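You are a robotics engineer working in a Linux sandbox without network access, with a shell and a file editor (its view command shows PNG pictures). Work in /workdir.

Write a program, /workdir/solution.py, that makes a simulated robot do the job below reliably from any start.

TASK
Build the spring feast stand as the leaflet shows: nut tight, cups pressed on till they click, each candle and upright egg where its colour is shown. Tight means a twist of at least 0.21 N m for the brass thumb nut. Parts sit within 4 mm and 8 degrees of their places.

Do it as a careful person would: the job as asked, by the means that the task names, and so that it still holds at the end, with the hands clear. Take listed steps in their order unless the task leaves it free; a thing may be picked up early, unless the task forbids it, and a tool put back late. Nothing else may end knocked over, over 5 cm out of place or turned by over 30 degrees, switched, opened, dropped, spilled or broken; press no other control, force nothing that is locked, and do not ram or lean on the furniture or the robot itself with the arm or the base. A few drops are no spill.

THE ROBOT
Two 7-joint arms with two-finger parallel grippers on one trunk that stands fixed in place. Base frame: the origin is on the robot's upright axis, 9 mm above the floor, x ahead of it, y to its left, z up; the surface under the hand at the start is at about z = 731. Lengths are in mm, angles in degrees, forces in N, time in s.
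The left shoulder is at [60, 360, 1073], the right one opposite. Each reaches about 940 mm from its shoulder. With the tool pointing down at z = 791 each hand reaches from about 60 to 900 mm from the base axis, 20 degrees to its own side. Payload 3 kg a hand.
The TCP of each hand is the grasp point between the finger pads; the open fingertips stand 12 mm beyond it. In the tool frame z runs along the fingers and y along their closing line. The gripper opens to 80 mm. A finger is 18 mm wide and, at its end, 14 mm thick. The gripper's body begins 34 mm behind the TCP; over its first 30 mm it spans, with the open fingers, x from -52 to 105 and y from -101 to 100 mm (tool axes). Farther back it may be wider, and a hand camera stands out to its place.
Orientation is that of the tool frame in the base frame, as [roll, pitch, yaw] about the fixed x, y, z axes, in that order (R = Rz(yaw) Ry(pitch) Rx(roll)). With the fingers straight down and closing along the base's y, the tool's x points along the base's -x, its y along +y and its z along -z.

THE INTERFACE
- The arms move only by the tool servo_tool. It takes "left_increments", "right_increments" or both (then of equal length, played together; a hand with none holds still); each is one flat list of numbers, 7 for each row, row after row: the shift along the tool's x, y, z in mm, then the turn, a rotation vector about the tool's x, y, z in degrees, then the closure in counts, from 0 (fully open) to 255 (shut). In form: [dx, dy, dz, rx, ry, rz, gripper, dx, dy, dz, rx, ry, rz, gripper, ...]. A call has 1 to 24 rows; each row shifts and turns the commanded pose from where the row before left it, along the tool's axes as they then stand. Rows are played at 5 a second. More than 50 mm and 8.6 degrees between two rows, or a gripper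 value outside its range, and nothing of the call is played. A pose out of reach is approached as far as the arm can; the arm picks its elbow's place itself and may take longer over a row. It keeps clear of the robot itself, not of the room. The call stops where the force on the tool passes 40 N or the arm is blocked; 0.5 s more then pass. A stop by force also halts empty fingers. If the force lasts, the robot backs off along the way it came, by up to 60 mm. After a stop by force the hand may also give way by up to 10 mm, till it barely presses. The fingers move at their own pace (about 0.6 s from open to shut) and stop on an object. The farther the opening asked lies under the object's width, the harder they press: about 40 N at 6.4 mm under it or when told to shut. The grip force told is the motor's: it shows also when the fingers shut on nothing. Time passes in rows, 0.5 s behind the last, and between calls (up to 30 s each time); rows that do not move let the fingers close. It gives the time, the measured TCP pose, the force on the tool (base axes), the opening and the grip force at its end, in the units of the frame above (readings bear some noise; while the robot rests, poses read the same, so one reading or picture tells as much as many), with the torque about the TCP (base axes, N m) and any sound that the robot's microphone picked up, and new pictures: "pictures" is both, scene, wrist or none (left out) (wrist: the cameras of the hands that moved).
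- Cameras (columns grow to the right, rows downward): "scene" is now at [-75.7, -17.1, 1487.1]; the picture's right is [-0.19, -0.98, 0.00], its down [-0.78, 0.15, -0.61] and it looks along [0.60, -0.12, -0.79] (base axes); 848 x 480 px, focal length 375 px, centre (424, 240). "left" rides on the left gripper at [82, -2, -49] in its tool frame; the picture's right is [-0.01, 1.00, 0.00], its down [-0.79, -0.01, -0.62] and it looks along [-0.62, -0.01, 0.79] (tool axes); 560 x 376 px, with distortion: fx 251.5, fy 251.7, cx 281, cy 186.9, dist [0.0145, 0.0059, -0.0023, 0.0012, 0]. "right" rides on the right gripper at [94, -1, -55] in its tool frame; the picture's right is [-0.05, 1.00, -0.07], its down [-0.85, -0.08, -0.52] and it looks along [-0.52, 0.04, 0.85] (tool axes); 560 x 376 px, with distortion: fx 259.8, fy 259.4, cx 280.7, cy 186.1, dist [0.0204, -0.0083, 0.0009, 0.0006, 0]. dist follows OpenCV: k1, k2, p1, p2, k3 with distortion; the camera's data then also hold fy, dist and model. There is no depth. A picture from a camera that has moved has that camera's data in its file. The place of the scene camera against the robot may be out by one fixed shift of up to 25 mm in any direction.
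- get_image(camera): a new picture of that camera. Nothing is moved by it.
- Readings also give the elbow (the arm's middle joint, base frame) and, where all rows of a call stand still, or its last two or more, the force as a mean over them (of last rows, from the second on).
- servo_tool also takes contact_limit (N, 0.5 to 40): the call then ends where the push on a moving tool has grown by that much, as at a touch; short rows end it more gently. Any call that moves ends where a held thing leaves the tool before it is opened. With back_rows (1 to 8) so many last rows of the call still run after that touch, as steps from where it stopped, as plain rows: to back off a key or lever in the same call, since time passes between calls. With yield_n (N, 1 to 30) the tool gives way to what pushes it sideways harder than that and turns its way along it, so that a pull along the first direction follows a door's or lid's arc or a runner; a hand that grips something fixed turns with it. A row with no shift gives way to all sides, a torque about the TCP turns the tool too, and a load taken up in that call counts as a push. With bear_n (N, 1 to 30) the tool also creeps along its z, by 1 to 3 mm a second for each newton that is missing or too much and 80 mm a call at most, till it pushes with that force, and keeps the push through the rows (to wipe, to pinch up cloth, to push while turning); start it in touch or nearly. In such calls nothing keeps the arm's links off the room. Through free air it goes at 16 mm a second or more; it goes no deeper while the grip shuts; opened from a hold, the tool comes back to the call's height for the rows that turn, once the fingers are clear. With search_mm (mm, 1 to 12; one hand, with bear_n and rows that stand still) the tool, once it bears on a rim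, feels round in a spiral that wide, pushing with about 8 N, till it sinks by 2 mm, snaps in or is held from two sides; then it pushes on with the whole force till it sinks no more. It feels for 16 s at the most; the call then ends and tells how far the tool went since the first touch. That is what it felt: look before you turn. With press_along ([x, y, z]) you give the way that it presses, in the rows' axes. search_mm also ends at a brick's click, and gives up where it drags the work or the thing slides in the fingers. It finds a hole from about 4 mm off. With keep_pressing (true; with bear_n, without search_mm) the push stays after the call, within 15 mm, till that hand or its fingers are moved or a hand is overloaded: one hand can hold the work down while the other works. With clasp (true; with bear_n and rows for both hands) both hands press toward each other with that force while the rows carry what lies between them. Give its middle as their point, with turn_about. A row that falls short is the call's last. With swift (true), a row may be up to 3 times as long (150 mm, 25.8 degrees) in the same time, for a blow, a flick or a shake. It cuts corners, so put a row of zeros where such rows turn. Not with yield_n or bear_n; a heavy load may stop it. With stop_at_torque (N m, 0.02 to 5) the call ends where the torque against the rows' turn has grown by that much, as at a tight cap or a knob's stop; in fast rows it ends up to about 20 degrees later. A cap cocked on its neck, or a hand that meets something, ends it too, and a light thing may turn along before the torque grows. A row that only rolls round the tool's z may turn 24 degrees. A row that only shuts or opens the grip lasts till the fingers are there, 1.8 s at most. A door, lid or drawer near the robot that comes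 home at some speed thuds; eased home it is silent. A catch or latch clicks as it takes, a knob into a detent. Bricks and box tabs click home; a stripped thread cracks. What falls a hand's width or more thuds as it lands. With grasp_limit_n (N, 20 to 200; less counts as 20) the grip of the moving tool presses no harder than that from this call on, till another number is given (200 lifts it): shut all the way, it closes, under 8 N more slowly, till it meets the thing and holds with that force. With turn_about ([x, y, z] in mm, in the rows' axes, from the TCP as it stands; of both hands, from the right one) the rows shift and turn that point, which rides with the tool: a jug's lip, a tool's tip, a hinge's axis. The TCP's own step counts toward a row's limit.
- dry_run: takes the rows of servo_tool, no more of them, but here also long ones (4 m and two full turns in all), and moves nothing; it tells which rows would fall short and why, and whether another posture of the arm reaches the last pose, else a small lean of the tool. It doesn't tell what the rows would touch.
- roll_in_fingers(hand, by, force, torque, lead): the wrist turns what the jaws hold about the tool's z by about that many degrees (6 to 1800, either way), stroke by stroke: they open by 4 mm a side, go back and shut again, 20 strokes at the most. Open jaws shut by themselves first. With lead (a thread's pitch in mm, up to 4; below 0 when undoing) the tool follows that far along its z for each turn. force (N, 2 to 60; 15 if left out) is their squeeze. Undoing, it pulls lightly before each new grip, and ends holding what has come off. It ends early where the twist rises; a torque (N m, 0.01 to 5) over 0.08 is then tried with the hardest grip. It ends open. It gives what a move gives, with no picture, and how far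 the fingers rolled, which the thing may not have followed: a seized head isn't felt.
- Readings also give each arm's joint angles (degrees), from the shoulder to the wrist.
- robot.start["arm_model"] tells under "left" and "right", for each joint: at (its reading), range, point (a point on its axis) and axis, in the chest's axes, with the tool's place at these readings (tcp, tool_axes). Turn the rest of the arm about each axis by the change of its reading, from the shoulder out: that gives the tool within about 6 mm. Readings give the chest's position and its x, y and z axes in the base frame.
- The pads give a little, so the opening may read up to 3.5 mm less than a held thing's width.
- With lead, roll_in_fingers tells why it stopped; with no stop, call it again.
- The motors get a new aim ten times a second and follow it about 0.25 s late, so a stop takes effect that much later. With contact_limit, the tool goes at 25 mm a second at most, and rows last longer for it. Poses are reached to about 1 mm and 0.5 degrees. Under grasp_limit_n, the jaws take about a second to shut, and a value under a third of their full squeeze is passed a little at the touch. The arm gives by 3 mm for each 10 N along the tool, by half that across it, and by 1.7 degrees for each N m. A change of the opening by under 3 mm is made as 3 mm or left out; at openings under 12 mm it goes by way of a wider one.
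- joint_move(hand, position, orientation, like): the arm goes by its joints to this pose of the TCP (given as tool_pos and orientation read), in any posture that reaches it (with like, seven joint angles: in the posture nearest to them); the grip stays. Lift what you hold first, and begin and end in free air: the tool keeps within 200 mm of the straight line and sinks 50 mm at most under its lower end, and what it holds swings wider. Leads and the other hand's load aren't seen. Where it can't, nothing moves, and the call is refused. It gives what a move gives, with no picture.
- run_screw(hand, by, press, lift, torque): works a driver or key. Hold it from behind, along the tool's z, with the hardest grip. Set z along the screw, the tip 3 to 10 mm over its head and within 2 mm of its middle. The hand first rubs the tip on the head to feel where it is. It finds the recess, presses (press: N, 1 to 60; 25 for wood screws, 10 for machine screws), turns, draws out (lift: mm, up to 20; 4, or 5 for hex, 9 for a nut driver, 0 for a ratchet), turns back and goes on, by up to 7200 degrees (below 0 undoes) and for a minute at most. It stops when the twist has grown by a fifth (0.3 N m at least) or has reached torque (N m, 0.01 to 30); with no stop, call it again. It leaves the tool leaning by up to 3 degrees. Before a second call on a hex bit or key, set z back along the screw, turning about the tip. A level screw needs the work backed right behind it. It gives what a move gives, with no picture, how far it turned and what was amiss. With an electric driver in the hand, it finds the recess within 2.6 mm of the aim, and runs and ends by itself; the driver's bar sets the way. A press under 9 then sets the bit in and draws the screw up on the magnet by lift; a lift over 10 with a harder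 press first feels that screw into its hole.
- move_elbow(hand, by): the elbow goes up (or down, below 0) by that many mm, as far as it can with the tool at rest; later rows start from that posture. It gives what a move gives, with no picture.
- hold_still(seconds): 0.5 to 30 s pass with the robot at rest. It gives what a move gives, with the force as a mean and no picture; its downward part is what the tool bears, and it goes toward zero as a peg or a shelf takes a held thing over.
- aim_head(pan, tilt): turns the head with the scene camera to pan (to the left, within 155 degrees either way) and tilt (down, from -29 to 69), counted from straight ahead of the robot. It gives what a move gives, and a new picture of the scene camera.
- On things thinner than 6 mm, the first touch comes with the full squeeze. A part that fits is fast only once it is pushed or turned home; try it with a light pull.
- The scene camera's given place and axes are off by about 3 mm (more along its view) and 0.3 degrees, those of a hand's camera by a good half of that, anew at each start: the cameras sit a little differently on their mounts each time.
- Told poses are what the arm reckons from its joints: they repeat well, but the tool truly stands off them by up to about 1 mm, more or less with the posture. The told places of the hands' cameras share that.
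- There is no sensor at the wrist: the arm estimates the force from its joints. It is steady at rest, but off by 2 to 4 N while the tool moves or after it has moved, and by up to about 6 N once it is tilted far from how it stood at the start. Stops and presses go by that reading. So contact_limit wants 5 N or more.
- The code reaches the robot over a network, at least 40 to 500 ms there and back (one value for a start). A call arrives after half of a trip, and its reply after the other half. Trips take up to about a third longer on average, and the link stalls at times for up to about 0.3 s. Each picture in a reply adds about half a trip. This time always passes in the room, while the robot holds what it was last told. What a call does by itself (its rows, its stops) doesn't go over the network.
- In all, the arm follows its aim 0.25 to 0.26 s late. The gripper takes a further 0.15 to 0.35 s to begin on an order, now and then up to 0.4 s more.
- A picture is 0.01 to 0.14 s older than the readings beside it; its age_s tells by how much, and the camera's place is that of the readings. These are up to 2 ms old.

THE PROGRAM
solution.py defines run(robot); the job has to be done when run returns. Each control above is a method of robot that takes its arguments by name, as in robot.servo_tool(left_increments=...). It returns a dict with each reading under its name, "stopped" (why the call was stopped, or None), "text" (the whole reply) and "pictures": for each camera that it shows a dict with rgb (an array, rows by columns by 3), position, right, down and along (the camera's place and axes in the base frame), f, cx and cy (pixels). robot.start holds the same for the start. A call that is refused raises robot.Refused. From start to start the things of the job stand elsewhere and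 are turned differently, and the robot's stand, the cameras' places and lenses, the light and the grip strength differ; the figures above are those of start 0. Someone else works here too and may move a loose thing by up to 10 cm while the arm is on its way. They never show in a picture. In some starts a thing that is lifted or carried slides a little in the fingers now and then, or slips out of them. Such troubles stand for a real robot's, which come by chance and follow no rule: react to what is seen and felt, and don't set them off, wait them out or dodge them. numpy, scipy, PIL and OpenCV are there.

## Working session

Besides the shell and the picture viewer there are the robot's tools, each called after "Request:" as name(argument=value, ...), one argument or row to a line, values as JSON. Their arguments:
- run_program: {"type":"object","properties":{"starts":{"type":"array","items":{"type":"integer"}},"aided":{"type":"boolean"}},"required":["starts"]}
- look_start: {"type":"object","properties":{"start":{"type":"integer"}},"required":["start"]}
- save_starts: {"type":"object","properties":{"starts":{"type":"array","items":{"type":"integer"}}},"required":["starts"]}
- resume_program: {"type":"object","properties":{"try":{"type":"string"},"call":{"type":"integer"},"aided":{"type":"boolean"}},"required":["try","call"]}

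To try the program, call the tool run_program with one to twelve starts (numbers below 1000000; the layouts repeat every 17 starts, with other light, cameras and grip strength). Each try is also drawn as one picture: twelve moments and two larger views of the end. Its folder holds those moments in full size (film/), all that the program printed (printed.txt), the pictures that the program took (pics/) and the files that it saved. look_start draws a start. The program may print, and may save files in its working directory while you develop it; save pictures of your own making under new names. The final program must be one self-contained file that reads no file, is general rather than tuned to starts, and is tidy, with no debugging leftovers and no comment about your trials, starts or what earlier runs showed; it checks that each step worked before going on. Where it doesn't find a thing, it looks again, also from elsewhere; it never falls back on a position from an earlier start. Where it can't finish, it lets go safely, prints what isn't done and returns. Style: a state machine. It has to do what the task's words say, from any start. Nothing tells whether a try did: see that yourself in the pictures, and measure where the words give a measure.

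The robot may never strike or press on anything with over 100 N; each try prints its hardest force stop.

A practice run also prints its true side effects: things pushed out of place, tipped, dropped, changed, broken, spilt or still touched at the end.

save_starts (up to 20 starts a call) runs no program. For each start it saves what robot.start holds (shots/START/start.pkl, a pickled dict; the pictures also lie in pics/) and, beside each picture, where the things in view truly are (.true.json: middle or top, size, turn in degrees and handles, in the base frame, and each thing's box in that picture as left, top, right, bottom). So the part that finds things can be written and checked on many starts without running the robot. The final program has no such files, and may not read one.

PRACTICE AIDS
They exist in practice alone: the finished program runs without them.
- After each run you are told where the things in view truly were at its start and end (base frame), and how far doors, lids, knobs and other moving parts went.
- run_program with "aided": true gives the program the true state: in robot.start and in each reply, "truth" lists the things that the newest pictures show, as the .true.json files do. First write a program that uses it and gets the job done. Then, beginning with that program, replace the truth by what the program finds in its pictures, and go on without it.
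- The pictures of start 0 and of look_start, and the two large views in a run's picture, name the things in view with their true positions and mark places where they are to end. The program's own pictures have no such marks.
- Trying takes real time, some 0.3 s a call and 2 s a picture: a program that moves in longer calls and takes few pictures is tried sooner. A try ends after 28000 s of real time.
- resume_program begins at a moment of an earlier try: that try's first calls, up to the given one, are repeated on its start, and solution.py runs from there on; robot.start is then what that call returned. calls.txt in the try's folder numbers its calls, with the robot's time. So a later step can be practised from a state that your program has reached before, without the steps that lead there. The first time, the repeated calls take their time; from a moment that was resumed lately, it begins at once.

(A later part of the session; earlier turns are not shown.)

View /workdir/v/a.png

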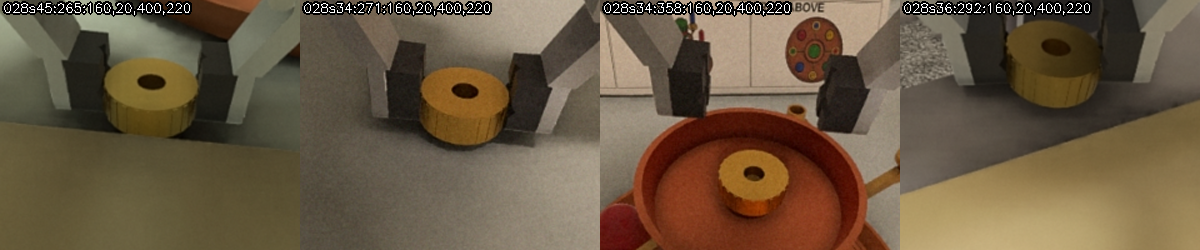

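```bash
cd /workdir && wc -l src/*.py && cat src/g_job.py
```

```text
   109 src/a_geometry.py
   242 src/b_shapes.py
   299 src/c_vision.py
   186 src/d_robot.py
   370 src/e_scene.py
   425 src/f_plan.py
   683 src/g_job.py
  2314 total
# ---------------------------------------------------------------- the job

# For each kind of part: the squeeze (N), how far above its seat it can first touch, and how far short it may stop.
SQUEEZE = {"egg": 35, "hub": 40, "arm": 200, "dish": 200, "nut": 200, "cup": 200, "pot": 20, "candle": 30}
LEAD_IN = {"egg": 14, "hub": 48, "arm": 19, "dish": 28, "nut": 14, "cup": 8, "pot": 15, "candle": 21}
SHORT = {"egg": 7, "hub": 3, "arm": 3.5, "dish": 3, "nut": 9.5, "cup": 6, "pot": 4, "candle": 5}
TOUCH, GUARD = 6.5, 9.0  # N, at which a move ends when seating a part, and when reaching for one
NUT_PRESS = 12.0
CUP_PRESSES = [(10, 0), (20, 0), (27, 0), (30, 0), (30, -3), (35, 0), (35, 3), (35, -5)]  # N, and degrees of rocking
MOST_BEARING, GIVE = 30, 0.7  # a harder press is made by going deeper, by this many mm for each N
NUT_TIGHT, NUT_LIMIT = 0.25, 0.7  # N m, which the nut has to withstand, and at which a stroke is cut short
PECKS = [(0, 0), (1.1, 0), (-1.1, 0), (0, 1), (0, -1), (2.2, 0), (-2.2, 0), (1.1, 1), (-1.1, -1), (1.1, -1), (-1.1, 1)]
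SURVEY_HEIGHT = 1090.0
SURVEY = [(430, 370, 12), (430, 110, 15), (400, 110, 40), (450, 370, 38)]  # x, y to the hand's side, camera pitch
OVERTRAVEL = 16.0  # how far under its place a part's seat is felt for
MOST_OFF, GOOD_LEAN, MOST_LEAN = 3.5, 5.8, 7.5  # a part that leans more than is good gets a few more tries
MOST_TROUBLES, MOST_ROUNDS, MOST_STROKES = 12, 16, 30  # for one seat


@dataclass(eq=False)
class Seat:
    """Where a part belongs, as a pose on the stand or on the part that fills the parent seat."""
    kind: str
    colour: str
    offset: Pose
    parent: "Seat" = None
    thing: Thing = None
    done: bool = False

    def __str__(self):
        return f"{self.colour} {self.kind}" if self.colour else self.kind

    def pose(self, stand):
        return (self.parent.thing.pose if self.parent else stand.pose) @ self.offset

    def ideal(self, stand):
        return (self.parent.ideal(stand) if self.parent else stand.pose) @ self.offset


def leaflet_steps(scale, egg_colours, candle_colours):
    """The seats, in the leaflet's order."""
    def seat(kind, at, R=np.eye(3), colour=None, parent=None):
        return Seat(kind, colour, Pose(scale * at, R), parent)

    top = (FLANGE_TOP + HUB_HEIGHT) * Z
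    eggs = [seat("egg", at + EGG_SEAT * Z, colour=colour) for at, colour in zip(RING_PLACES, egg_colours)]
    arms = [seat("arm", top + SOCKET_CIRCLE * R[:, 0], R) for R in QUARTERS]
    cups = [seat("cup", vec(ARM_REACH, 0, DISC_TOP), parent=arm) for arm in arms]
    candles = [seat("candle", CUP_FLOOR * Z, colour=colour, parent=cup) for cup, colour in zip(cups, candle_colours)]
    return [*eggs, seat("hub", FLANGE_TOP * Z), *arms, seat("dish", top), seat("nut", top + DISH_FLOOR * Z),
            *cups, seat("pot", top + DISH_FLOOR * Z), *candles]


class State(Enum):
    SURVEY = auto()
    READ_LEAFLET = auto()
    CHOOSE = auto()
    SEARCH = auto()
    LOCATE = auto()
    PLAN = auto()
    PUSH = auto()
    PICK = auto()
    HAND_OVER = auto()
    SET_ASIDE = auto()
    ALIGN = auto()
    INSERT = auto()
    TIGHTEN = auto()
    PRESS = auto()
    RELEASE = auto()
    VERIFY = auto()
    INSPECT = auto()
    RECOVER = auto()
    FINISH = auto()
    END = auto()


class Builder:
    """The state machine. Each state is the method of its name, and returns the next state."""

    def __init__(self, robot):
        readings = dict(robot.start)
        self.robot, self.hands = robot, [Hand(name, robot, readings) for name in ("left", "right")]
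        self.hands[0].other, self.hands[1].other = reversed(self.hands)
        self.hand, self.scene, self.seats = self.hands[0], None, []
        self.seat = self.thing = self.option = self.errand = None  # the errand is the state that follows the pick
        self.troubles = self.rounds = self.misses = 0
        self.bumps = []
        self.rest_force, self.gripped, self.toppled, self.inspected = ORIGIN, None, False, False

    def run(self, state=State.SURVEY):
        while state is not State.END:
            try:
                state = getattr(self, state.name.lower())()
            except (Trouble, self.robot.Refused) as trouble:
                print(f"{state.name.lower()} ({self.seat or 'start'}): {trouble}")
                self.troubles += 1
                state = State.RECOVER if self.troubles <= MOST_TROUBLES else State.FINISH
                if self.troubles > MOST_TROUBLES + 3:
                    state = State.END
        missing = [str(seat) for seat in self.seats if not seat.done] if self.seats else ["everything"]
        print("Not done: " + ", ".join(missing) if missing else "The feast stand is built.")

    # ---- moving and looking

    def planner(self, *ignore, hand=None):
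        return Planner(self.scene, hand or self.hand, ignore, self.troubles, self.bumps)

    def travel(self, rows):
        """Plays the rows. Where the arm falls short of one, it is given the rest in smaller steps."""
        hand = self.hand
        if not rows:
            raise Trouble("no free way for the hand")
        for pace in (1, 0.25, 0.1):
            near = int(np.argmin([unlike(row, hand.pose) for row in rows])) if pace < 1 else 0
            reply = hand.play(through([hand.aim, *rows[near:near + 2]], ROW_SHIFT * pace, ROW_TURN * pace) + rows[near + 2:])
            if reply["stopped"]:
                raise Trouble(reply["stopped"])
            if norm(hand.pose.p - rows[-1].p) < 8 and norm(turn_vector(hand.pose.R.T @ rows[-1].R)) < 3:
                return
        raise Trouble("the hand fell short of its goal")

    def park(self, hand):
        """Takes the hand up and out of the way, and sets its elbow right."""
        self.hand = hand
        y = np.clip(self.scene.stand.pose.p[1] + 430 * hand.side, -480, 480)
        home = Pose([480, y, self.scene.z + 330], DOWN)
        if unlike(hand.pose, home) > 15:
            rows = self.planner().route(home)
            if rows:
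                self.travel(rows)
            elif self.creep(Pose([*hand.aim.p[:2], home.p[2] + 40], hand.aim.R), 2 * GUARD) > 80:
                raise Trouble("the hand can't get clear")
        if hand.crooked or unlike(hand.pose, home) > 15:
            with suppress(self.robot.Refused):
                hand.straighten(home.p)

    def use(self, hand):
        self.park(hand.other)
        if hand.crooked:
            self.park(hand)
        self.hand = hand

    def hand_for(self, point):
        """The hand on the point's side of the table."""
        return self.hands[int(point[1] < 0.7 * self.scene.stand.pose.p[1])]

    def observe(self, points, own=(), count=2, **options):
        """Views of the points from several sides."""
        views = []
        for _ in range(count):
            self.travel(self.planner().viewpoint(points, self.scene.things(*own), views, **options))
            views.append(self.hand.look())
        return views

    def approach(self, option, back):
        """Brings the tool to this offset from the option's pose."""
        planner = self.planner()
        self.travel(planner.route(option.tool.shifted(back), [option.tool, option.tool.shifted(40 * Z)]))

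    def creep(self, goal, limit):
        """Goes slowly to the goal, or till a touch. Gives the distance that is left."""
        self.hand.play(between(self.hand.aim, goal, 2.5, 2.0), contact_limit=limit)
        return norm(self.hand.pose.p - goal.p)

    def ease_off(self):
        """Lifts the tool till it no longer presses."""
        for _ in range(3):
            push = self.hand.force[2] - self.rest_force[2]
            if push > 4:
                self.hand.move(self.hand.aim.shifted(0.45 * (push - 1) * Z), pace=0.1)

    def track_stand(self, views):
        """Follows the stand in the views; if it isn't there, looks for it from higher up."""
        scene = self.scene
        if not scene.track_stand(views):
            views = self.observe(scene.stand.pose(circle(120, 10, 8)), scene.things(), count=3, distance=380)
            if not scene.track_stand(views):
                fit = find_stand(views)
                if fit.support > 0.3:
                    scene.move_stand(Pose([*fit.pose.p[:2], scene.stand.pose.p[2]], fit.pose.R))
                raise Trouble("the stand is not where it was")

    def close_in(self, tool):
        if self.creep(tool, GUARD) > 3:
            self.bumps.append(tool)
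            raise Trouble("the hand met something on its way to the part")

    def take(self, thing, tool, width):
        """Reaches for the part from just before it, and shuts the fingers on it."""
        hand = self.hand
        self.rest_force = hand.force
        self.close_in(tool)
        self.ease_off()
        hold = tool.inverse @ thing.pose
        hand.grip(0, grasp_limit_n=SQUEEZE[thing.kind])
        if abs(hand.width - width) > 4.5 or hand.width < 1:
            self.bumps.append(tool)
            raise Trouble("the fingers missed the part")
        beside = hand.pose.local(tool.p) * (1, 0, 1)  # along the closing line, the pads centre the part
        hand.load, hand.hold, hand.held_width = thing, hold.shifted(beside), hand.width
        self.gripped, self.misses = hand.look(at_load=True), 0

    def let_go(self, hand, back=40):
        """Opens the fingers and draws them back off the part."""
        hand.load = None
        hand.grip(hand.held_width + NARROW_SPARE)
        hand.move(hand.aim @ Pose(-back * Z), pace=0.15)

    # ---- states

    def survey(self):
        height = max(SURVEY_HEIGHT, *(hand.pose.p[2] for hand in self.hands))
        for hand in self.hands:
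            hand.move(Pose([*hand.pose.p[:2], height], DOWN), pace=0.7)
        for hand in sorted(self.hands, key=lambda hand: -hand.side * hand.pose.p[1]):
            hand.move(Pose([450, 370 * hand.side, height], DOWN), pace=0.7)
        views = []
        for hand in self.hands:
            pictures = []
            for x, y, pitch in SURVEY:
                lean = angle(hand.mount.R[:, 2], Z) - pitch + 4 * self.troubles
                hand.move(Pose([x, y * hand.side, height], turn(Y, lean) @ DOWN))
                pictures.append(hand.picture())
            hand.calibrate(pictures)
            views += [hand.view(picture) for picture in pictures]
        scene = Scene(views)
        if scene.stand.quality < 0.4 or scene.leaflet.quality < 0.75:
            raise Trouble("the stand or the leaflet was not found")
        scene.detect(views)
        scene.fittings = find_fittings(views, scene.table, scene.things())
        self.scene = scene
        return State.READ_LEAFLET

    def read_leaflet(self):
        """Reads the colours from close by, and measures the stand there."""
        scene, stand, leaflet = self.scene, self.scene.stand, self.scene.leaflet
        self.use(self.hand_for(leaflet.pose.p - 50 * Y))
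        view, = self.observe(leaflet.pose(circle(PLAN_RADIUS - 6, 0, 8)), [leaflet], count=1, distance=190)
        eggs = read_colours(view, leaflet, RING_PLACES)
        candles = read_colours(view, leaflet, [(SOCKET_CIRCLE + ARM_REACH) * R[:, 0] for R in QUARTERS])
        if not (eggs and candles):
            raise Trouble("the leaflet's colours are unclear")
        views = self.observe(stand.pose(circle(100, 10, 8)), [stand], count=3, distance=270)
        fit = fit_shape(stand.shape, stand.pose, views, scene.things(stand), (5, 5, 5, 0.001, 0.001, 3), stretch=0.02)
        scene.rescale(fit.pose, fit.scale)
        self.seats, self.troubles = leaflet_steps(scene.scale, eggs, candles), 0
        return State.CHOOSE

    def places(self):
        """The poses in which the next part may go on the stand."""
        seats = [seat for seat in self.seats if str(seat) == str(self.seat) and (seat is self.seat or not seat.thing)]
        return [place for seat in seats for place in self.places_at(seat, seat.pose(self.scene.stand))]

    def places_at(self, seat, pose):
        """An egg that lay on its side may first go into its ring at a slant, to be righted from there."""
        slants = [by for by in (35, -35, 50, -50) if seat.kind == "egg" and self.toppled]
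        return [Place(same.turned(turn(same.R[:, 1], slant), same(EGG_WAIST * Z)), seat, 2 * abs(slant))
                for same in same_poses(seat.kind, pose) for slant in (0, *slants)]

    def choose(self):
        """Takes up the leaflet's next step, with the part that is the easiest to get at."""
        self.seat = next((seat for seat in self.seats if not seat.done), None)
        if not self.seat:
            return State.INSPECT
        self.rounds += 1
        if self.rounds > MOST_ROUNDS:
            return State.FINISH
        if self.seat.thing:
            return State.VERIFY
        wanted = sum(str(seat) == str(self.seat) and not seat.thing for seat in self.seats)
        candidates = self.scene.named(self.seat)[:wanted]
        if not candidates:
            return State.SEARCH
        costs = {}
        for thing in candidates if len(candidates) > 1 else ():
            hand = self.hand_for(thing.centre)
            option = self.planner(thing, hand.other, hand=hand).transfer(thing, self.places())
            costs[thing] = option.cost if option else math.inf
            if costs[thing] < 35:
                break
        self.thing = min(costs, key=costs.get, default=candidates[0])
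        return State.LOCATE

    def search(self):
        """Looks over the table from nearer by, till the wanted part shows up."""
        scene = self.scene
        spots = scene.table(vec(*itertools.product((-90, 110, 310), (-480, -240, 0, 240, 480), [20])))
        here = flat(self.hand.pose.p) + (scene.z + 20) * Z
        for spot in sorted([here, *spots], key=lambda spot: norm(spot - here)):
            if not scene.leaflet.shape.contains(scene.leaflet.pose.local(spot)):
                self.use(self.hand_for(spot))
                scene.review(self.observe(circle(100, 0, 8, spot), scene.things(scene.leaflet), distance=280), self.seat)
                if scene.named(self.seat):
                    return State.CHOOSE
        self.troubles += 3
        raise Trouble("the part is nowhere to be seen")

    def locate(self):
        """Measures the part and its neighbours from close by."""
        scene, last_seen = self.scene, self.thing.centre
        self.use(self.hand_for(last_seen))
        scene.review(self.observe(self.thing.pose(self.thing.shape.core[:12]), [self.thing]), self.thing)
        near = [thing for thing in scene.named(self.thing) if norm(thing.centre - last_seen) < 30]
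        if not near:
            raise Trouble("the part is not where it was")
        self.thing = near[0]
        return State.PLAN

    def plan(self):
        """Finds a way to get the part to its seat: with one hand, through both, or else by making room first."""
< truncated lines 320-387 >
...lf):
        self.scene.built.remove(self.seat.thing)
        self.scene.loose.append(self.seat.thing)
        self.seat.thing = None

    def hand_over(self):
        """Passes a part that lay on its side to the other hand, which takes it from its top."""
        giver, taker, thing = self.hand, self.hand.other, self.hand.load
        self.use(giver)
        giving, taking = self.planner(taker), self.planner(giver, hand=taker)
        grasp = giving.second_grasp(Grasp(0.0, giver.hold.inverse, giver.held_width), taking.seating_grasps(thing, self.places()))
        self.travel(grasp and giving.meeting(taking, grasp))
        self.measure_hold()
        self.hand, views = taker, []
        taker.grip(grasp.width + NARROW_SPARE)
        before = thing.pose @ grasp.tool @ Pose(-(grasp.hover + 30) * Z)
        self.travel(self.planner().route(before, [thing.pose @ grasp.tool]))
        for aside in (45, -45, 0):
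            rows = self.planner().line(before @ Pose(aside * Y))
            if rows:
                self.travel(rows)
                views.append(taker.look())
        seen = refit(thing, views, [(fingers_shape(round(giver.width)), giver.pose)], slack=(2, 2, 2, 4, 4, 4))
        if seen.quality < 0.25:
            raise Trouble("the part is not in the hand as expected")
        giver.hold, tool = giver.pose.inverse @ seen.pose, seen.pose @ grasp.tool
        self.travel(self.planner().line(tool @ Pose(-(grasp.hover + 10) * Z)))
        self.take(thing, tool, grasp.width)
        self.errand = State.ALIGN
        self.let_go(giver, 100)
        return State.ALIGN

    def plan_put(self, places):
        grasp = Grasp(0.0, self.hand.hold.inverse, self.hand.held_width)
        self.option = self.planner().best_option(places, grasp, (NARROW_SPARE,))
        if not self.option:
            raise Trouble("there is no room to put the part down")

    def set_aside(self):
        hand, thing = self.hand, self.hand.load
        self.use(hand)
        self.measure_hold()
        self.plan_put(self.planner().free_places(thing, range(len(RESTS[thing.kind]))))
        self.approach(self.option, 25 * Z)
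        self.rest_force = hand.force
        self.creep(self.option.tool.shifted(-10 * Z), TOUCH)
        self.ease_off()
        self.let_go(hand)
        self.scene.loose.append(thing)
        return State.CHOOSE

    def align(self):
        """Brings the part over its seat, and measures both."""
        scene, hand = self.scene, self.hand
        self.use(hand)
        self.plan_put(self.places())
        seat = self.seat = self.option.place.seat
        relative = seat.pose(scene.stand).inverse @ self.option.place.pose
        mouth = seat.pose(scene.stand)(circle(8, LEAD_IN[seat.kind] if seat.kind != "arm" else 2, 6))
        views = self.observe(mouth, [scene.stand, seat.parent and seat.parent.thing], R=self.option.tool.R)
        slid = self.measure_hold()
        self.track_stand(views)
        target = self.refine_seat(seat, views)
        if slid:
            self.plan_put(self.places_at(seat, target))
        else:
            self.option = replace(self.option, tool=target @ relative @ hand.hold.inverse)
        return State.INSERT

    def measure_hold(self):
        """Follows the part if it has slid or swung between the pads since they shut. Tells whether it has.

        Both pictures are fitted alike, so that only the change counts, not the errors of a single view.
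        """
        if self.hand.load.kind == "egg":  # too round to be judged in one view, and its ring centres it
            return False
        hand, view, down = self.hand, self.hand.look(at_load=True), -self.hand.pose.R[2]
        pads = Pose(PAD_MIDDLE * Z, turn(Y, math.degrees(math.atan2(down[0], down[2]))))

        def fit(view, hold, freedom, reaches=(12, 6, 3, 2)):
            tool = view.pose @ hand.mount.inverse
            seen = refit(replace(hand.load, pose=tool @ hold), [view], (), slack=freedom * vec(0.1, 0.1, 1, 0.1, 3, 0.1),
                         frame=tool @ pads, reaches=reaches)
            return replace(seen, pose=tool.inverse @ seen.pose)

        before = fit(self.gripped, hand.hold, 1)
        unmoved = fit(view, before.pose, 0.003, (2,))
        if unmoved.quality > 0.8 * before.quality:
            return False
        starts = [pads @ Pose(sunk * Z, turn(Y, swung)) @ pads.inverse @ before.pose for sunk in (0, 5) for swung in (0, 9, -9)]
        now = max((fit(view, start, 1) for start in starts), key=lambda seen: seen.quality)
        moved = norm(now.pose(now.shape.core) - before.pose(now.shape.core), axis=1).max()
        if moved < 2 or now.quality < max(unmoved.quality / 0.75, 0.6 * before.quality):
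            return False
        hand.hold, self.gripped = now.pose @ before.pose.inverse @ hand.hold, view
        return True

    def refine_seat(self, seat, views):
        """The seat's pose, from the very part that forms it."""
        scene, stand = self.scene, self.scene.stand
        pose = seat.pose(stand)
        if seat.kind in ("egg", "pot"):
            return pose
        if seat.kind == "cup":
            former, slack = seat.parent.thing, (0.2, 0.1, 0.1, 0.2, 1, 3)
        elif seat.kind == "candle":
            former, slack = seat.parent.thing, (4, 4, 1, 0.5, 0.5, 0.01)
        elif seat.kind == "arm":
            former, slack = next(t for t in scene.built if t.kind == "hub"), (1, 1, 0.05, 0.01, 0.01, 3)
        else:
            former, slack = scene.thing("post", None, stand.pose), (1, 1, 0.05, 0.001, 0.001, 0.1)
        others = scene.things(former, stand if former.kind == "post" else None)
        fresh = refit(former, views, others, slack=slack, frame=former.pose, reaches=(12, 6, 3, 2) if seat.parent else (4, 3, 2))
        if fresh.quality > 0.2:
            pose = fresh.pose @ former.pose.inverse @ pose
            former.pose = fresh.pose
        if seat.kind == "candle":  # let go nearer to upright than its cup, it settles on its foot and not against the wall
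            pose = pose.turned(turn(swing(pose.R[:, 2], Z), 0.6), pose(10 * Z))
        return pose

    def insert(self):
        """Lowers the part till it touches; where that is too early, tries a little to the sides."""
        hand, kind, tool = self.hand, self.seat.kind, self.option.tool
        axis = self.seat.pose(self.scene.stand).R[:, 2]
        self.approach(self.option, (LEAD_IN[kind] + 20) * axis)
        height, hand.heard = LEAD_IN[kind] + 5, ""
        for dx, dy in PECKS:
            aim = tool.shifted(turn(Z, spin_of(tool.R)) @ vec(dx, dy, 0))
            hand.move(aim.shifted(height * axis), pace=0.1, contact_limit=GUARD)
            self.rest_force = hand.force
            if self.creep(aim.shifted(-OVERTRAVEL * axis), TOUCH) < 1:
                raise Trouble("the part met no seat")
            short = (hand.pose.p - tool.p) @ axis
            if short < SHORT[kind]:
                return {"nut": State.TIGHTEN, "cup": State.PRESS}.get(kind, State.RELEASE)
            height = short + 5
            hand.move(hand.aim.shifted(5 * axis), pace=0.1)
        raise Trouble("the part does not go into its seat")

    def tighten(self):
        """Screws the nut down in strokes, pressing so that the stand doesn't turn along.

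        Once the nut is tight, the fingers slide round it, and the press makes them sink as they do.
        """
        hand = self.hand
        self.scene.loose.append(hand.load)
        hand.load = None
        for stroke in range(MOST_STROKES):
            height = hand.pose.p[2]
            reply = hand.twist(max(hand.roll_left(1), 20), bear_n=NUT_PRESS if stroke else 6, stop_at_torque=NUT_LIMIT)
            resisted = reply["stopped"] or height - hand.pose.p[2] > 3
            self.regrip_nut()
            if resisted:
                if self.nut_twist() >= NUT_TIGHT:
                    self.scene.loose.remove(self.thing)
                    return State.RELEASE
                self.regrip_nut()
        raise Trouble("the nut does not get tight")

    def regrip_nut(self):
        hand, seated = self.hand, self.option.tool
        self.ease_off()
        hand.grip(self.option.width + NARROW_SPARE)
        over = vec(*seated.p[:2], max(hand.pose.p[2], seated.p[2] + 1.5))
        hand.move(Pose(over, hand.aim.R))
        hand.twist(-hand.roll_left(-1), 14)
        hand.move(Pose(over, turn(Z, spin_of(hand.pose.R)) @ DOWN))
        hand.grip(0, grasp_limit_n=SQUEEZE["nut"])
        if abs(hand.width - hand.held_width) > 3:
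            raise Trouble("the nut has come off the rod")

    def nut_twist(self, degrees=35):
        """The twist that the nut withstands; none if it still turns.

        Sliding fingers go the way of their force, so its part round the nut
        is to the press as their way round the nut is to their sinking.
        """
        hand, radius = self.hand, self.option.width / 2
        hand.rest(5, bear_n=NUT_PRESS, keep_pressing=True)
        height = hand.pose.p[2]
        hand.twist(degrees, 12, bear_n=NUT_PRESS)
        sunk = height - hand.pose.p[2]
        return NUT_PRESS * radius * math.radians(degrees) / sunk * radius / 1000 if sunk > 1.2 else 0.0

    def press(self):
        """Presses the cup along its peg till it snaps. The arm gives under the press, and the hand leans with it."""
        hand, arm = self.hand, self.seat.parent.ideal(self.scene.stand)
        touch, pivot = hand.pose, arm(vec(-6, 0, -9))
        lever = norm(flat(hand.load.pose.p - pivot))

        def bear(force, sag):
            leant = touch.turned(turn(arm.R[:, 1], sag), pivot)
            leant = leant.shifted((hand.aim.p[2] - leant.p[2]) * Z)
            rows = between(hand.aim, leant, 1.5, 1.5)
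            hand.play(rows + [leant] * max(7 - len(rows), 3), bear_n=min(force, MOST_BEARING), keep_pressing=True)
            if force > MOST_BEARING:
                hand.play([hand.aim @ Pose(GIVE * (force - MOST_BEARING) * Z)] * 4)

        sags = {}
        for force, rock in CUP_PRESSES:
            sag = max(math.degrees((touch.p[2] - hand.pose.p[2] - 1.5) / lever), 0)
            bear(force, sags.setdefault(force, sag) if force < MOST_BEARING else sag + rock)
            if "snap" in hand.heard:
                break
        if sags.get(20, 0) > 2:
            bear(10, sags[20])
        bear(4, 0)
        if "snap" not in hand.heard:
            raise Trouble("the cup did not snap on")
        askew = heading(arm.local(hand.load.pose.p))  # the arm has play in the hub
        hand.move(hand.aim.turned(turn(Z, -askew), arm.p), pace=0.1)
        return State.RELEASE

    def release(self):
        self.ease_off()
        self.let_go(self.hand)
        self.seat.thing = self.thing
        self.scene.built.append(self.thing)
        return State.VERIFY

    def sight(self, seat, views):
        """The seat's part as the views show it, and whether that is in its place."""
        thing, place = seat.thing, seat.pose(self.scene.stand)
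        joint = EGG_WAIST * Z if seat.kind == "egg" else ORIGIN
        slack = (0.3, 0.3, 0.02, 3, 3, 3) if len(views) == 1 else (2, 2, 2, 10, 10, 10)
        starts = thing.pose, min(same_poses(seat.kind, place), key=lambda pose: norm(pose.R - thing.pose.R))
        seen = max((refit(replace(thing, pose=pose), views, self.scene.things(thing), slack=slack, frame=Pose(pose(joint)))
                    for pose in starts), key=lambda fit: fit.quality)
        off = norm(seen.pose(joint) - place(joint))
        lean = max(angle(seen.pose.R[:, 2], place.R[:, 2]), seen.pose.tilt)
        strict = seat.kind in ("egg", "candle") and self.rounds < 5 and not self.inspected
        return seen, seat.kind == "cup" or off < MOST_OFF and lean < (GOOD_LEAN if strict else MOST_LEAN)

    def verify(self):
        """Looks whether the part sits in its place. If it doesn't, it is taken up again."""
        scene, seat = self.scene, self.seat
        self.thing = thing = seat.thing
        views = [self.hand.look()]
        scene.track_stand(views)
        seen, in_place = self.sight(seat, views)
        if not (in_place and seen.quality > 0.45):
            views = self.observe(thing.pose(thing.shape.core[:12]), [thing])
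            self.track_stand(views)
            seen, in_place = self.sight(seat, views)
        if in_place or seen.quality > GOOD_ENOUGH:
            thing.pose = seen.pose
        felt_fast = seat.kind in ("nut", "cup")
        if felt_fast or seen.quality > 0.15 and (in_place or seen.quality <= GOOD_ENOUGH):
            seat.done, self.troubles, self.rounds, self.bumps = True, 0, 0, []
            return State.CHOOSE
        if seen.quality <= GOOD_ENOUGH:
            self.unseat()
            raise Trouble("the part has left its seat")
        print(f"The {thing} sits askew, and is set anew.")
        self.rounds += 1
        return State.PLAN if self.rounds <= MOST_ROUNDS else State.FINISH

    def inspect(self):
        """Looks the whole stand over, in case a later step has upset an earlier one."""
        scene = self.scene
        if self.inspected:
            return State.FINISH
        views = self.observe(scene.stand.pose(circle(90, 100, 8)), scene.things(scene.leaflet), count=4, distance=300)
        self.track_stand(views)
        self.inspected = True
        for seat in self.seats:
            if seat.kind in ("egg", "pot", "candle"):
                seen, in_place = self.sight(seat, views)
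                seat.done = in_place and seen.quality > GOOD_ENOUGH
        return State.CHOOSE

    def recover(self):
        """Backs the hand off, and goes on from what is still held."""
        hand = self.hand
        if not self.scene:
            return State.SURVEY
        planner = self.planner()
        cramped = planner.gaps(hand.pose, planner.boxes, 25).min() < 25
        if not hand.load:
            hand.grip(max(hand.opening, hand.width + NARROW_SPARE * (hand.opening == 0 and hand.width > 1)))
        if cramped or hand.pose.p[2] < self.scene.z + CARRY_HEIGHT:
            self.creep(hand.aim.shifted(35 * Z) if hand.load else hand.aim @ Pose(-45 * Z), 2 * GUARD)
        if self.troubles % 3 == 0:
            self.park(hand)
        self.hand = hand.other if hand.other.load else hand
        if self.hand.load:
            self.misses += 1
            return self.errand if self.misses < 2 else State.SET_ASIDE
        return State.CHOOSE if self.seats else State.READ_LEAFLET

    def finish(self):
        for hand in (hand for hand in self.hands if hand.load):
            try:
                self.hand = hand
                self.set_aside()
            except Trouble:
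                self.hand = hand
                self.creep(Pose([*hand.aim.p[:2], self.scene.z], hand.aim.R), TOUCH)
                self.let_go(hand)
        for hand in (self.hand, self.hand.other) if self.scene else ():
            self.park(hand)
        return State.END


def run(robot):
    Builder(robot).run()
```

```bash
cd /workdir && cat dev/hook.py && cat mk
```

```text
# ================= dev instrumentation
import pickle, time, traceback, builtins
np.set_printoptions(precision=1,suppress=True,linewidth=200)
_LOG=open('log.txt','w'); _N=[0]; _T0=time.time(); _TR={}; _PICS=[]
def log(*a): builtins.print(*a,file=_LOG,flush=True)
def print(*a): log('!!',*a); str(a[0]).startswith(('Not d','The feast')) and builtins.print(str(a[0])[:40])
def P_(p): return '(%.1f %.1f %.1f)'%tuple(p)
class _Robot:
    def __init__(s,r): s.r=r; s.start=r.start; s.Refused=r.Refused
    def __getattr__(s,name):
        def f(**k):
            _N[0]+=1; r=getattr(s.r,name)(**k); h=k.get('hand') or k.get('camera') or ('left' if 'left_increments' in k else 'right')
            if name=='get_image':
                log('   #%d pic'%_N[0]); r['pictures'][h]['n']=_N[0]; _TR['now']=r.get('truth') or []
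            elif name!='dry_run':
                ex={a[:25]:str(b)[:50] for a,b in r.items() if 'allow' not in a and not a.startswith(('left_','right_','chest','head','stopped in')) and a not in('text','pictures','truth','time_s') and b is not None}
                log('   #%d'%_N[0],h[0],name[:5],len(k.get(h+'_increments',()))//7,*[f'{a[:6]}={b}' for a,b in k.items() if 'incre' not in a and a not in('hand','turn_about','position','orientation','like','keep_pressing')],P_(r[h+'_tool_pos']),'F(%.0f %.0f %.0f)'%tuple(r[h+'_wrist_force']),'M',r[h+'_moment'][2],'w',r[h+'_gripper_width'],'j3 %.0f j7 %.0f'%(r[h+'_joint angles'][2],r[h+'_joint angles'][6]),ex or '')
            return r
        return f
_vi=View.__init__
def _vinit(s,picture,*a,**k): _vi(s,picture,*a,**k); s.n=picture.get('n')
View.__init__=_vinit
View.__getstate__=lambda s:{**{k:v for k,v in s.__dict__.items() if k not in('raw','rgb','hsv','covered','darkness')},'maps':{}}
Shape.__getstate__=lambda s:{k:v for k,v in s.__dict__.items() if k not in('cloud',)}
Solid.__getstate__=lambda s:{k:v for k,v in s.__dict__.items() if k not in('hull','planes')}
Hand.__getstate__=Builder.__getstate__=lambda s:{k:({a:b for a,b in v.items() if a not in('pictures','rgb')} if k in('readings','lens') else v) for k,v in s.__dict__.items() if k!='robot'}
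class _Pk(pickle.Pickler):
    def persistent_id(s,o): return o.__name__ if isinstance(o,type) and globals().get(o.__name__) is o and o.__module__==Pose.__module__ else None
class _Un(pickle.Unpickler):
    def persistent_load(s,n): return globals()[n]
_fs=fit_shape; _FITS=[]; _QUIET=[0]
def fit_shape(shape,pose,views,others=(),*a,**k):
    f=_fs(shape,pose,views,others,*a,**k)
    if not _QUIET[0]:
        F=k.get('frame') or Pose(); _FITS.append((shape,pose,[__import__('copy').copy(v) for v in views],[tuple(o) for o in others],a,k,f))
        for v in _FITS[-1][2]: v.in_front=list(v.in_front)
        _slim()
        log('  fit%d r%.0f'%(len(_FITS)-1,shape.radius),[v.n for v in views],'d',P_((f.pose.p-pose.p)@F.R),'rot',P_(turn_vector(f.pose.R@pose.R.T)@F.R),'sup %.2f len %.0f'%(f.support,f.length))
    return f
def _quiet(cls,name):
    o=getattr(cls,name)
    def f(*a,**k):
        _QUIET[0]+=1
        try: return o(*a,**k)
        finally: _QUIET[0]-=1
    setattr(cls,name,f)
for _n in('__init__','detect','review'): _quiet(Scene,_n)
for _n in('measure_hold','sight'): _quiet(Builder,_n)
def _keep(t,views,others):
    _FITS.append((t.shape,t.pose,[__import__('copy').copy(v) for v in views],[tuple(o) for o in others],(),{},Fit(t.pose,t.quality,0))); _FITS[-1][5].update(kind=t.kind,colour=t.colour,truth=_TR.get('now'))
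    for v in _FITS[-1][2]: v.in_front=list(v.in_front)[:1]
    _slim(); return len(_FITS)-1
def _slim():
    for v in _FITS[-1][2]: v.__dict__=v.__getstate__()
_mh=Builder.measure_hold; _sg=Builder.sight; _rf=refit; _Q=[]
def refit(*a,**k):
    t=_rf(*a,**k); _Q.append(t); del _Q[:-12]; return t
def _mh2(s):
    h=s.hand; T=h.pose; old=h.hold; p0=h.load.pose; ref=s.gripped; del _Q[:]; r=_mh(s); e0=_true(replace(h.load,pose=p0),T.R); h.load.pose=T@h.hold
    log('  hold',h.load,'ref',ref.n,'q',*['%.2f'%t.quality for t in _Q],'prior',e0,*(['SLID',P_(h.hold(h.load.shape.centre)-old(h.load.shape.centre)),'r%.1f'%turn_vector(h.hold.R@old.R.T)[1],'now',_true(h.load,T.R)] if r else [])); return r
def _sg2(s,seat,views):
    t,ok=_sg(s,seat,views); I=seat.ideal(s.scene.stand); log('  sight',seat,'fit%d'%_keep(t,views,s.scene.things(seat.thing)),ok,'q%.2f off'%t.quality,P_(seat.pose(s.scene.stand).local(t.pose.p)),'ideal',P_(I.local(t.pose.p)),'tilt %.1f'%t.pose.tilt,_true(t)); _FITS[-1][5].update(place=seat.pose(s.scene.stand),released=seat.thing.pose); return t,ok
Builder.measure_hold=_mh2; Builder.sight=_sg2
def _true(t,R=np.eye(3)):
    m=[x for x in _TR.get('now',()) if t.kind in x['name'].replace('candle arm','arm').replace('candle cup','cup').replace('walnut','') and (t.colour or '') in x['name']]
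    if not m: return ''
    x=min(m,key=lambda x:norm(x['centre']-t.centre)); return 'err'+P_((t.centre-x['centre'])@R)+' tilt %.0f/%d dyaw %.0f'%(t.pose.tilt,x['tilt'],wrap(t.pose.yaw-x['yaw'],SYMMETRY.get(t.kind,1)))
def _wrap(name):
    o=getattr(Builder,name)
    def f(s):
        if name in('choose','align','recover','inspect','press','tighten','plan','hand_over'):
            with open(f'state{_N[0]:04d}_{name}.pkl','wb') as fh: _Pk(fh).dump(s)
        if globals().get('STOP') and STOP(s,name): return State.END
        log(name.upper(),s.seat or '','#%d t%.0f'%(_N[0],time.time()-_T0)); r=o(s)
        if name in('plan',): t=s.thing; log('  =',t,P_(t.centre),'tilt %.1f q %.2f'%(t.pose.tilt,t.quality),_true(t),'| %s cost %.0f lean %.0f spin %.0f'%(s.errand and s.errand.name,s.option.cost,180-s.option.tool.tilt,spin_of(s.option.tool.R)) if s.option else '')
        if name=='read_leaflet': log('  stand',P_(s.scene.stand.pose.p),'yaw %.1f scale %.4f'%(s.scene.stand.pose.yaw,s.scene.scale),[x.colour for x in s.seats if x.colour],len(s.scene.loose))
        return r
    setattr(Builder,name,f)
for _s in State:
    if _s is not State.END: _wrap(_s.name.lower())
_ntw=Builder.nut_twist
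def _ntw2(s):
    r=_ntw(s); log('  twist %.2f'%r,'grip',s.hand.reading('gripper_force')); return r
Builder.nut_twist=_ntw2
_pl=Hand.play
def _pl2(s,poses,**k):
    j0=j=s.joints; low=abs(j[5]); hi=j[3]
    for p in poses:
        if j is not None: j=s.linkage.solve(j,p)
        if j is not None: low=min(low,abs(j[5])); hi=max(hi,j[3])
    r=_pl(s,poses,**k)
    if not r['stopped'] and 'bear_n' not in k and (j is None or np.abs(j-s.joints).max()>12): log('  posture from',j0.round(),'pred',None if j is None else j.round(),'real',s.joints.round(),'min j6 %.0f max j4 %.0f rows %d'%(low,hi,len(poses)))
    return r
Hand.play=_pl2
def run(robot):
    R=_Robot(robot)
    try:
        if globals().get('RESUME'):
            import re,json,glob,os
            B=_Un(open(RESUME,'rb')).load(); B.robot=R; rd=dict(robot.start); d=os.path.dirname(RESUME); n,name=re.search(r'state(\d+)_(\w+)\.pkl',RESUME).groups(); _N[0]=int(n)
            for h in B.hands:
                f=sorted(glob.glob('/workdir/runs/*_'+d.split('_')[-1]+f'/pics/000_{h.name}.png'))[0]; h.lens=json.load(open(f[:-4]+'.json')); h.lens['rgb']=cv2.imread(f); h.robot=R; h.readings=rd
            B.hands[0].other,B.hands[1].other=B.hands[::-1]; B.__dict__.setdefault('errand',State.ALIGN); B.__dict__.setdefault('bumps',[]); globals().get('PREP') and PREP(B)
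            B.run(State[name.upper()])
        else:
            if robot.start.get('truth'):
                try: R.aim_head(pan=150,tilt=0)
                except robot.Refused as e: log('!! aim_head',e); _N[0]-=1
            Builder(R).run()
    except Exception: log(traceback.format_exc()); builtins.print(traceback.format_exc()[-500:])
    finally:
        with open('fits.pkl','wb') as fh: _Pk(fh).dump(_FITS)
#!/bin/bash
# ./mk final | ./mk [extra python line]
cd /workdir
if [ "$1" = final ]; then cat src/*.py > solution.py; else cat src/*.py dev/hook.py > solution.py; echo "$1" >> solution.py; fi
python3 -m py_compile solution.py
```

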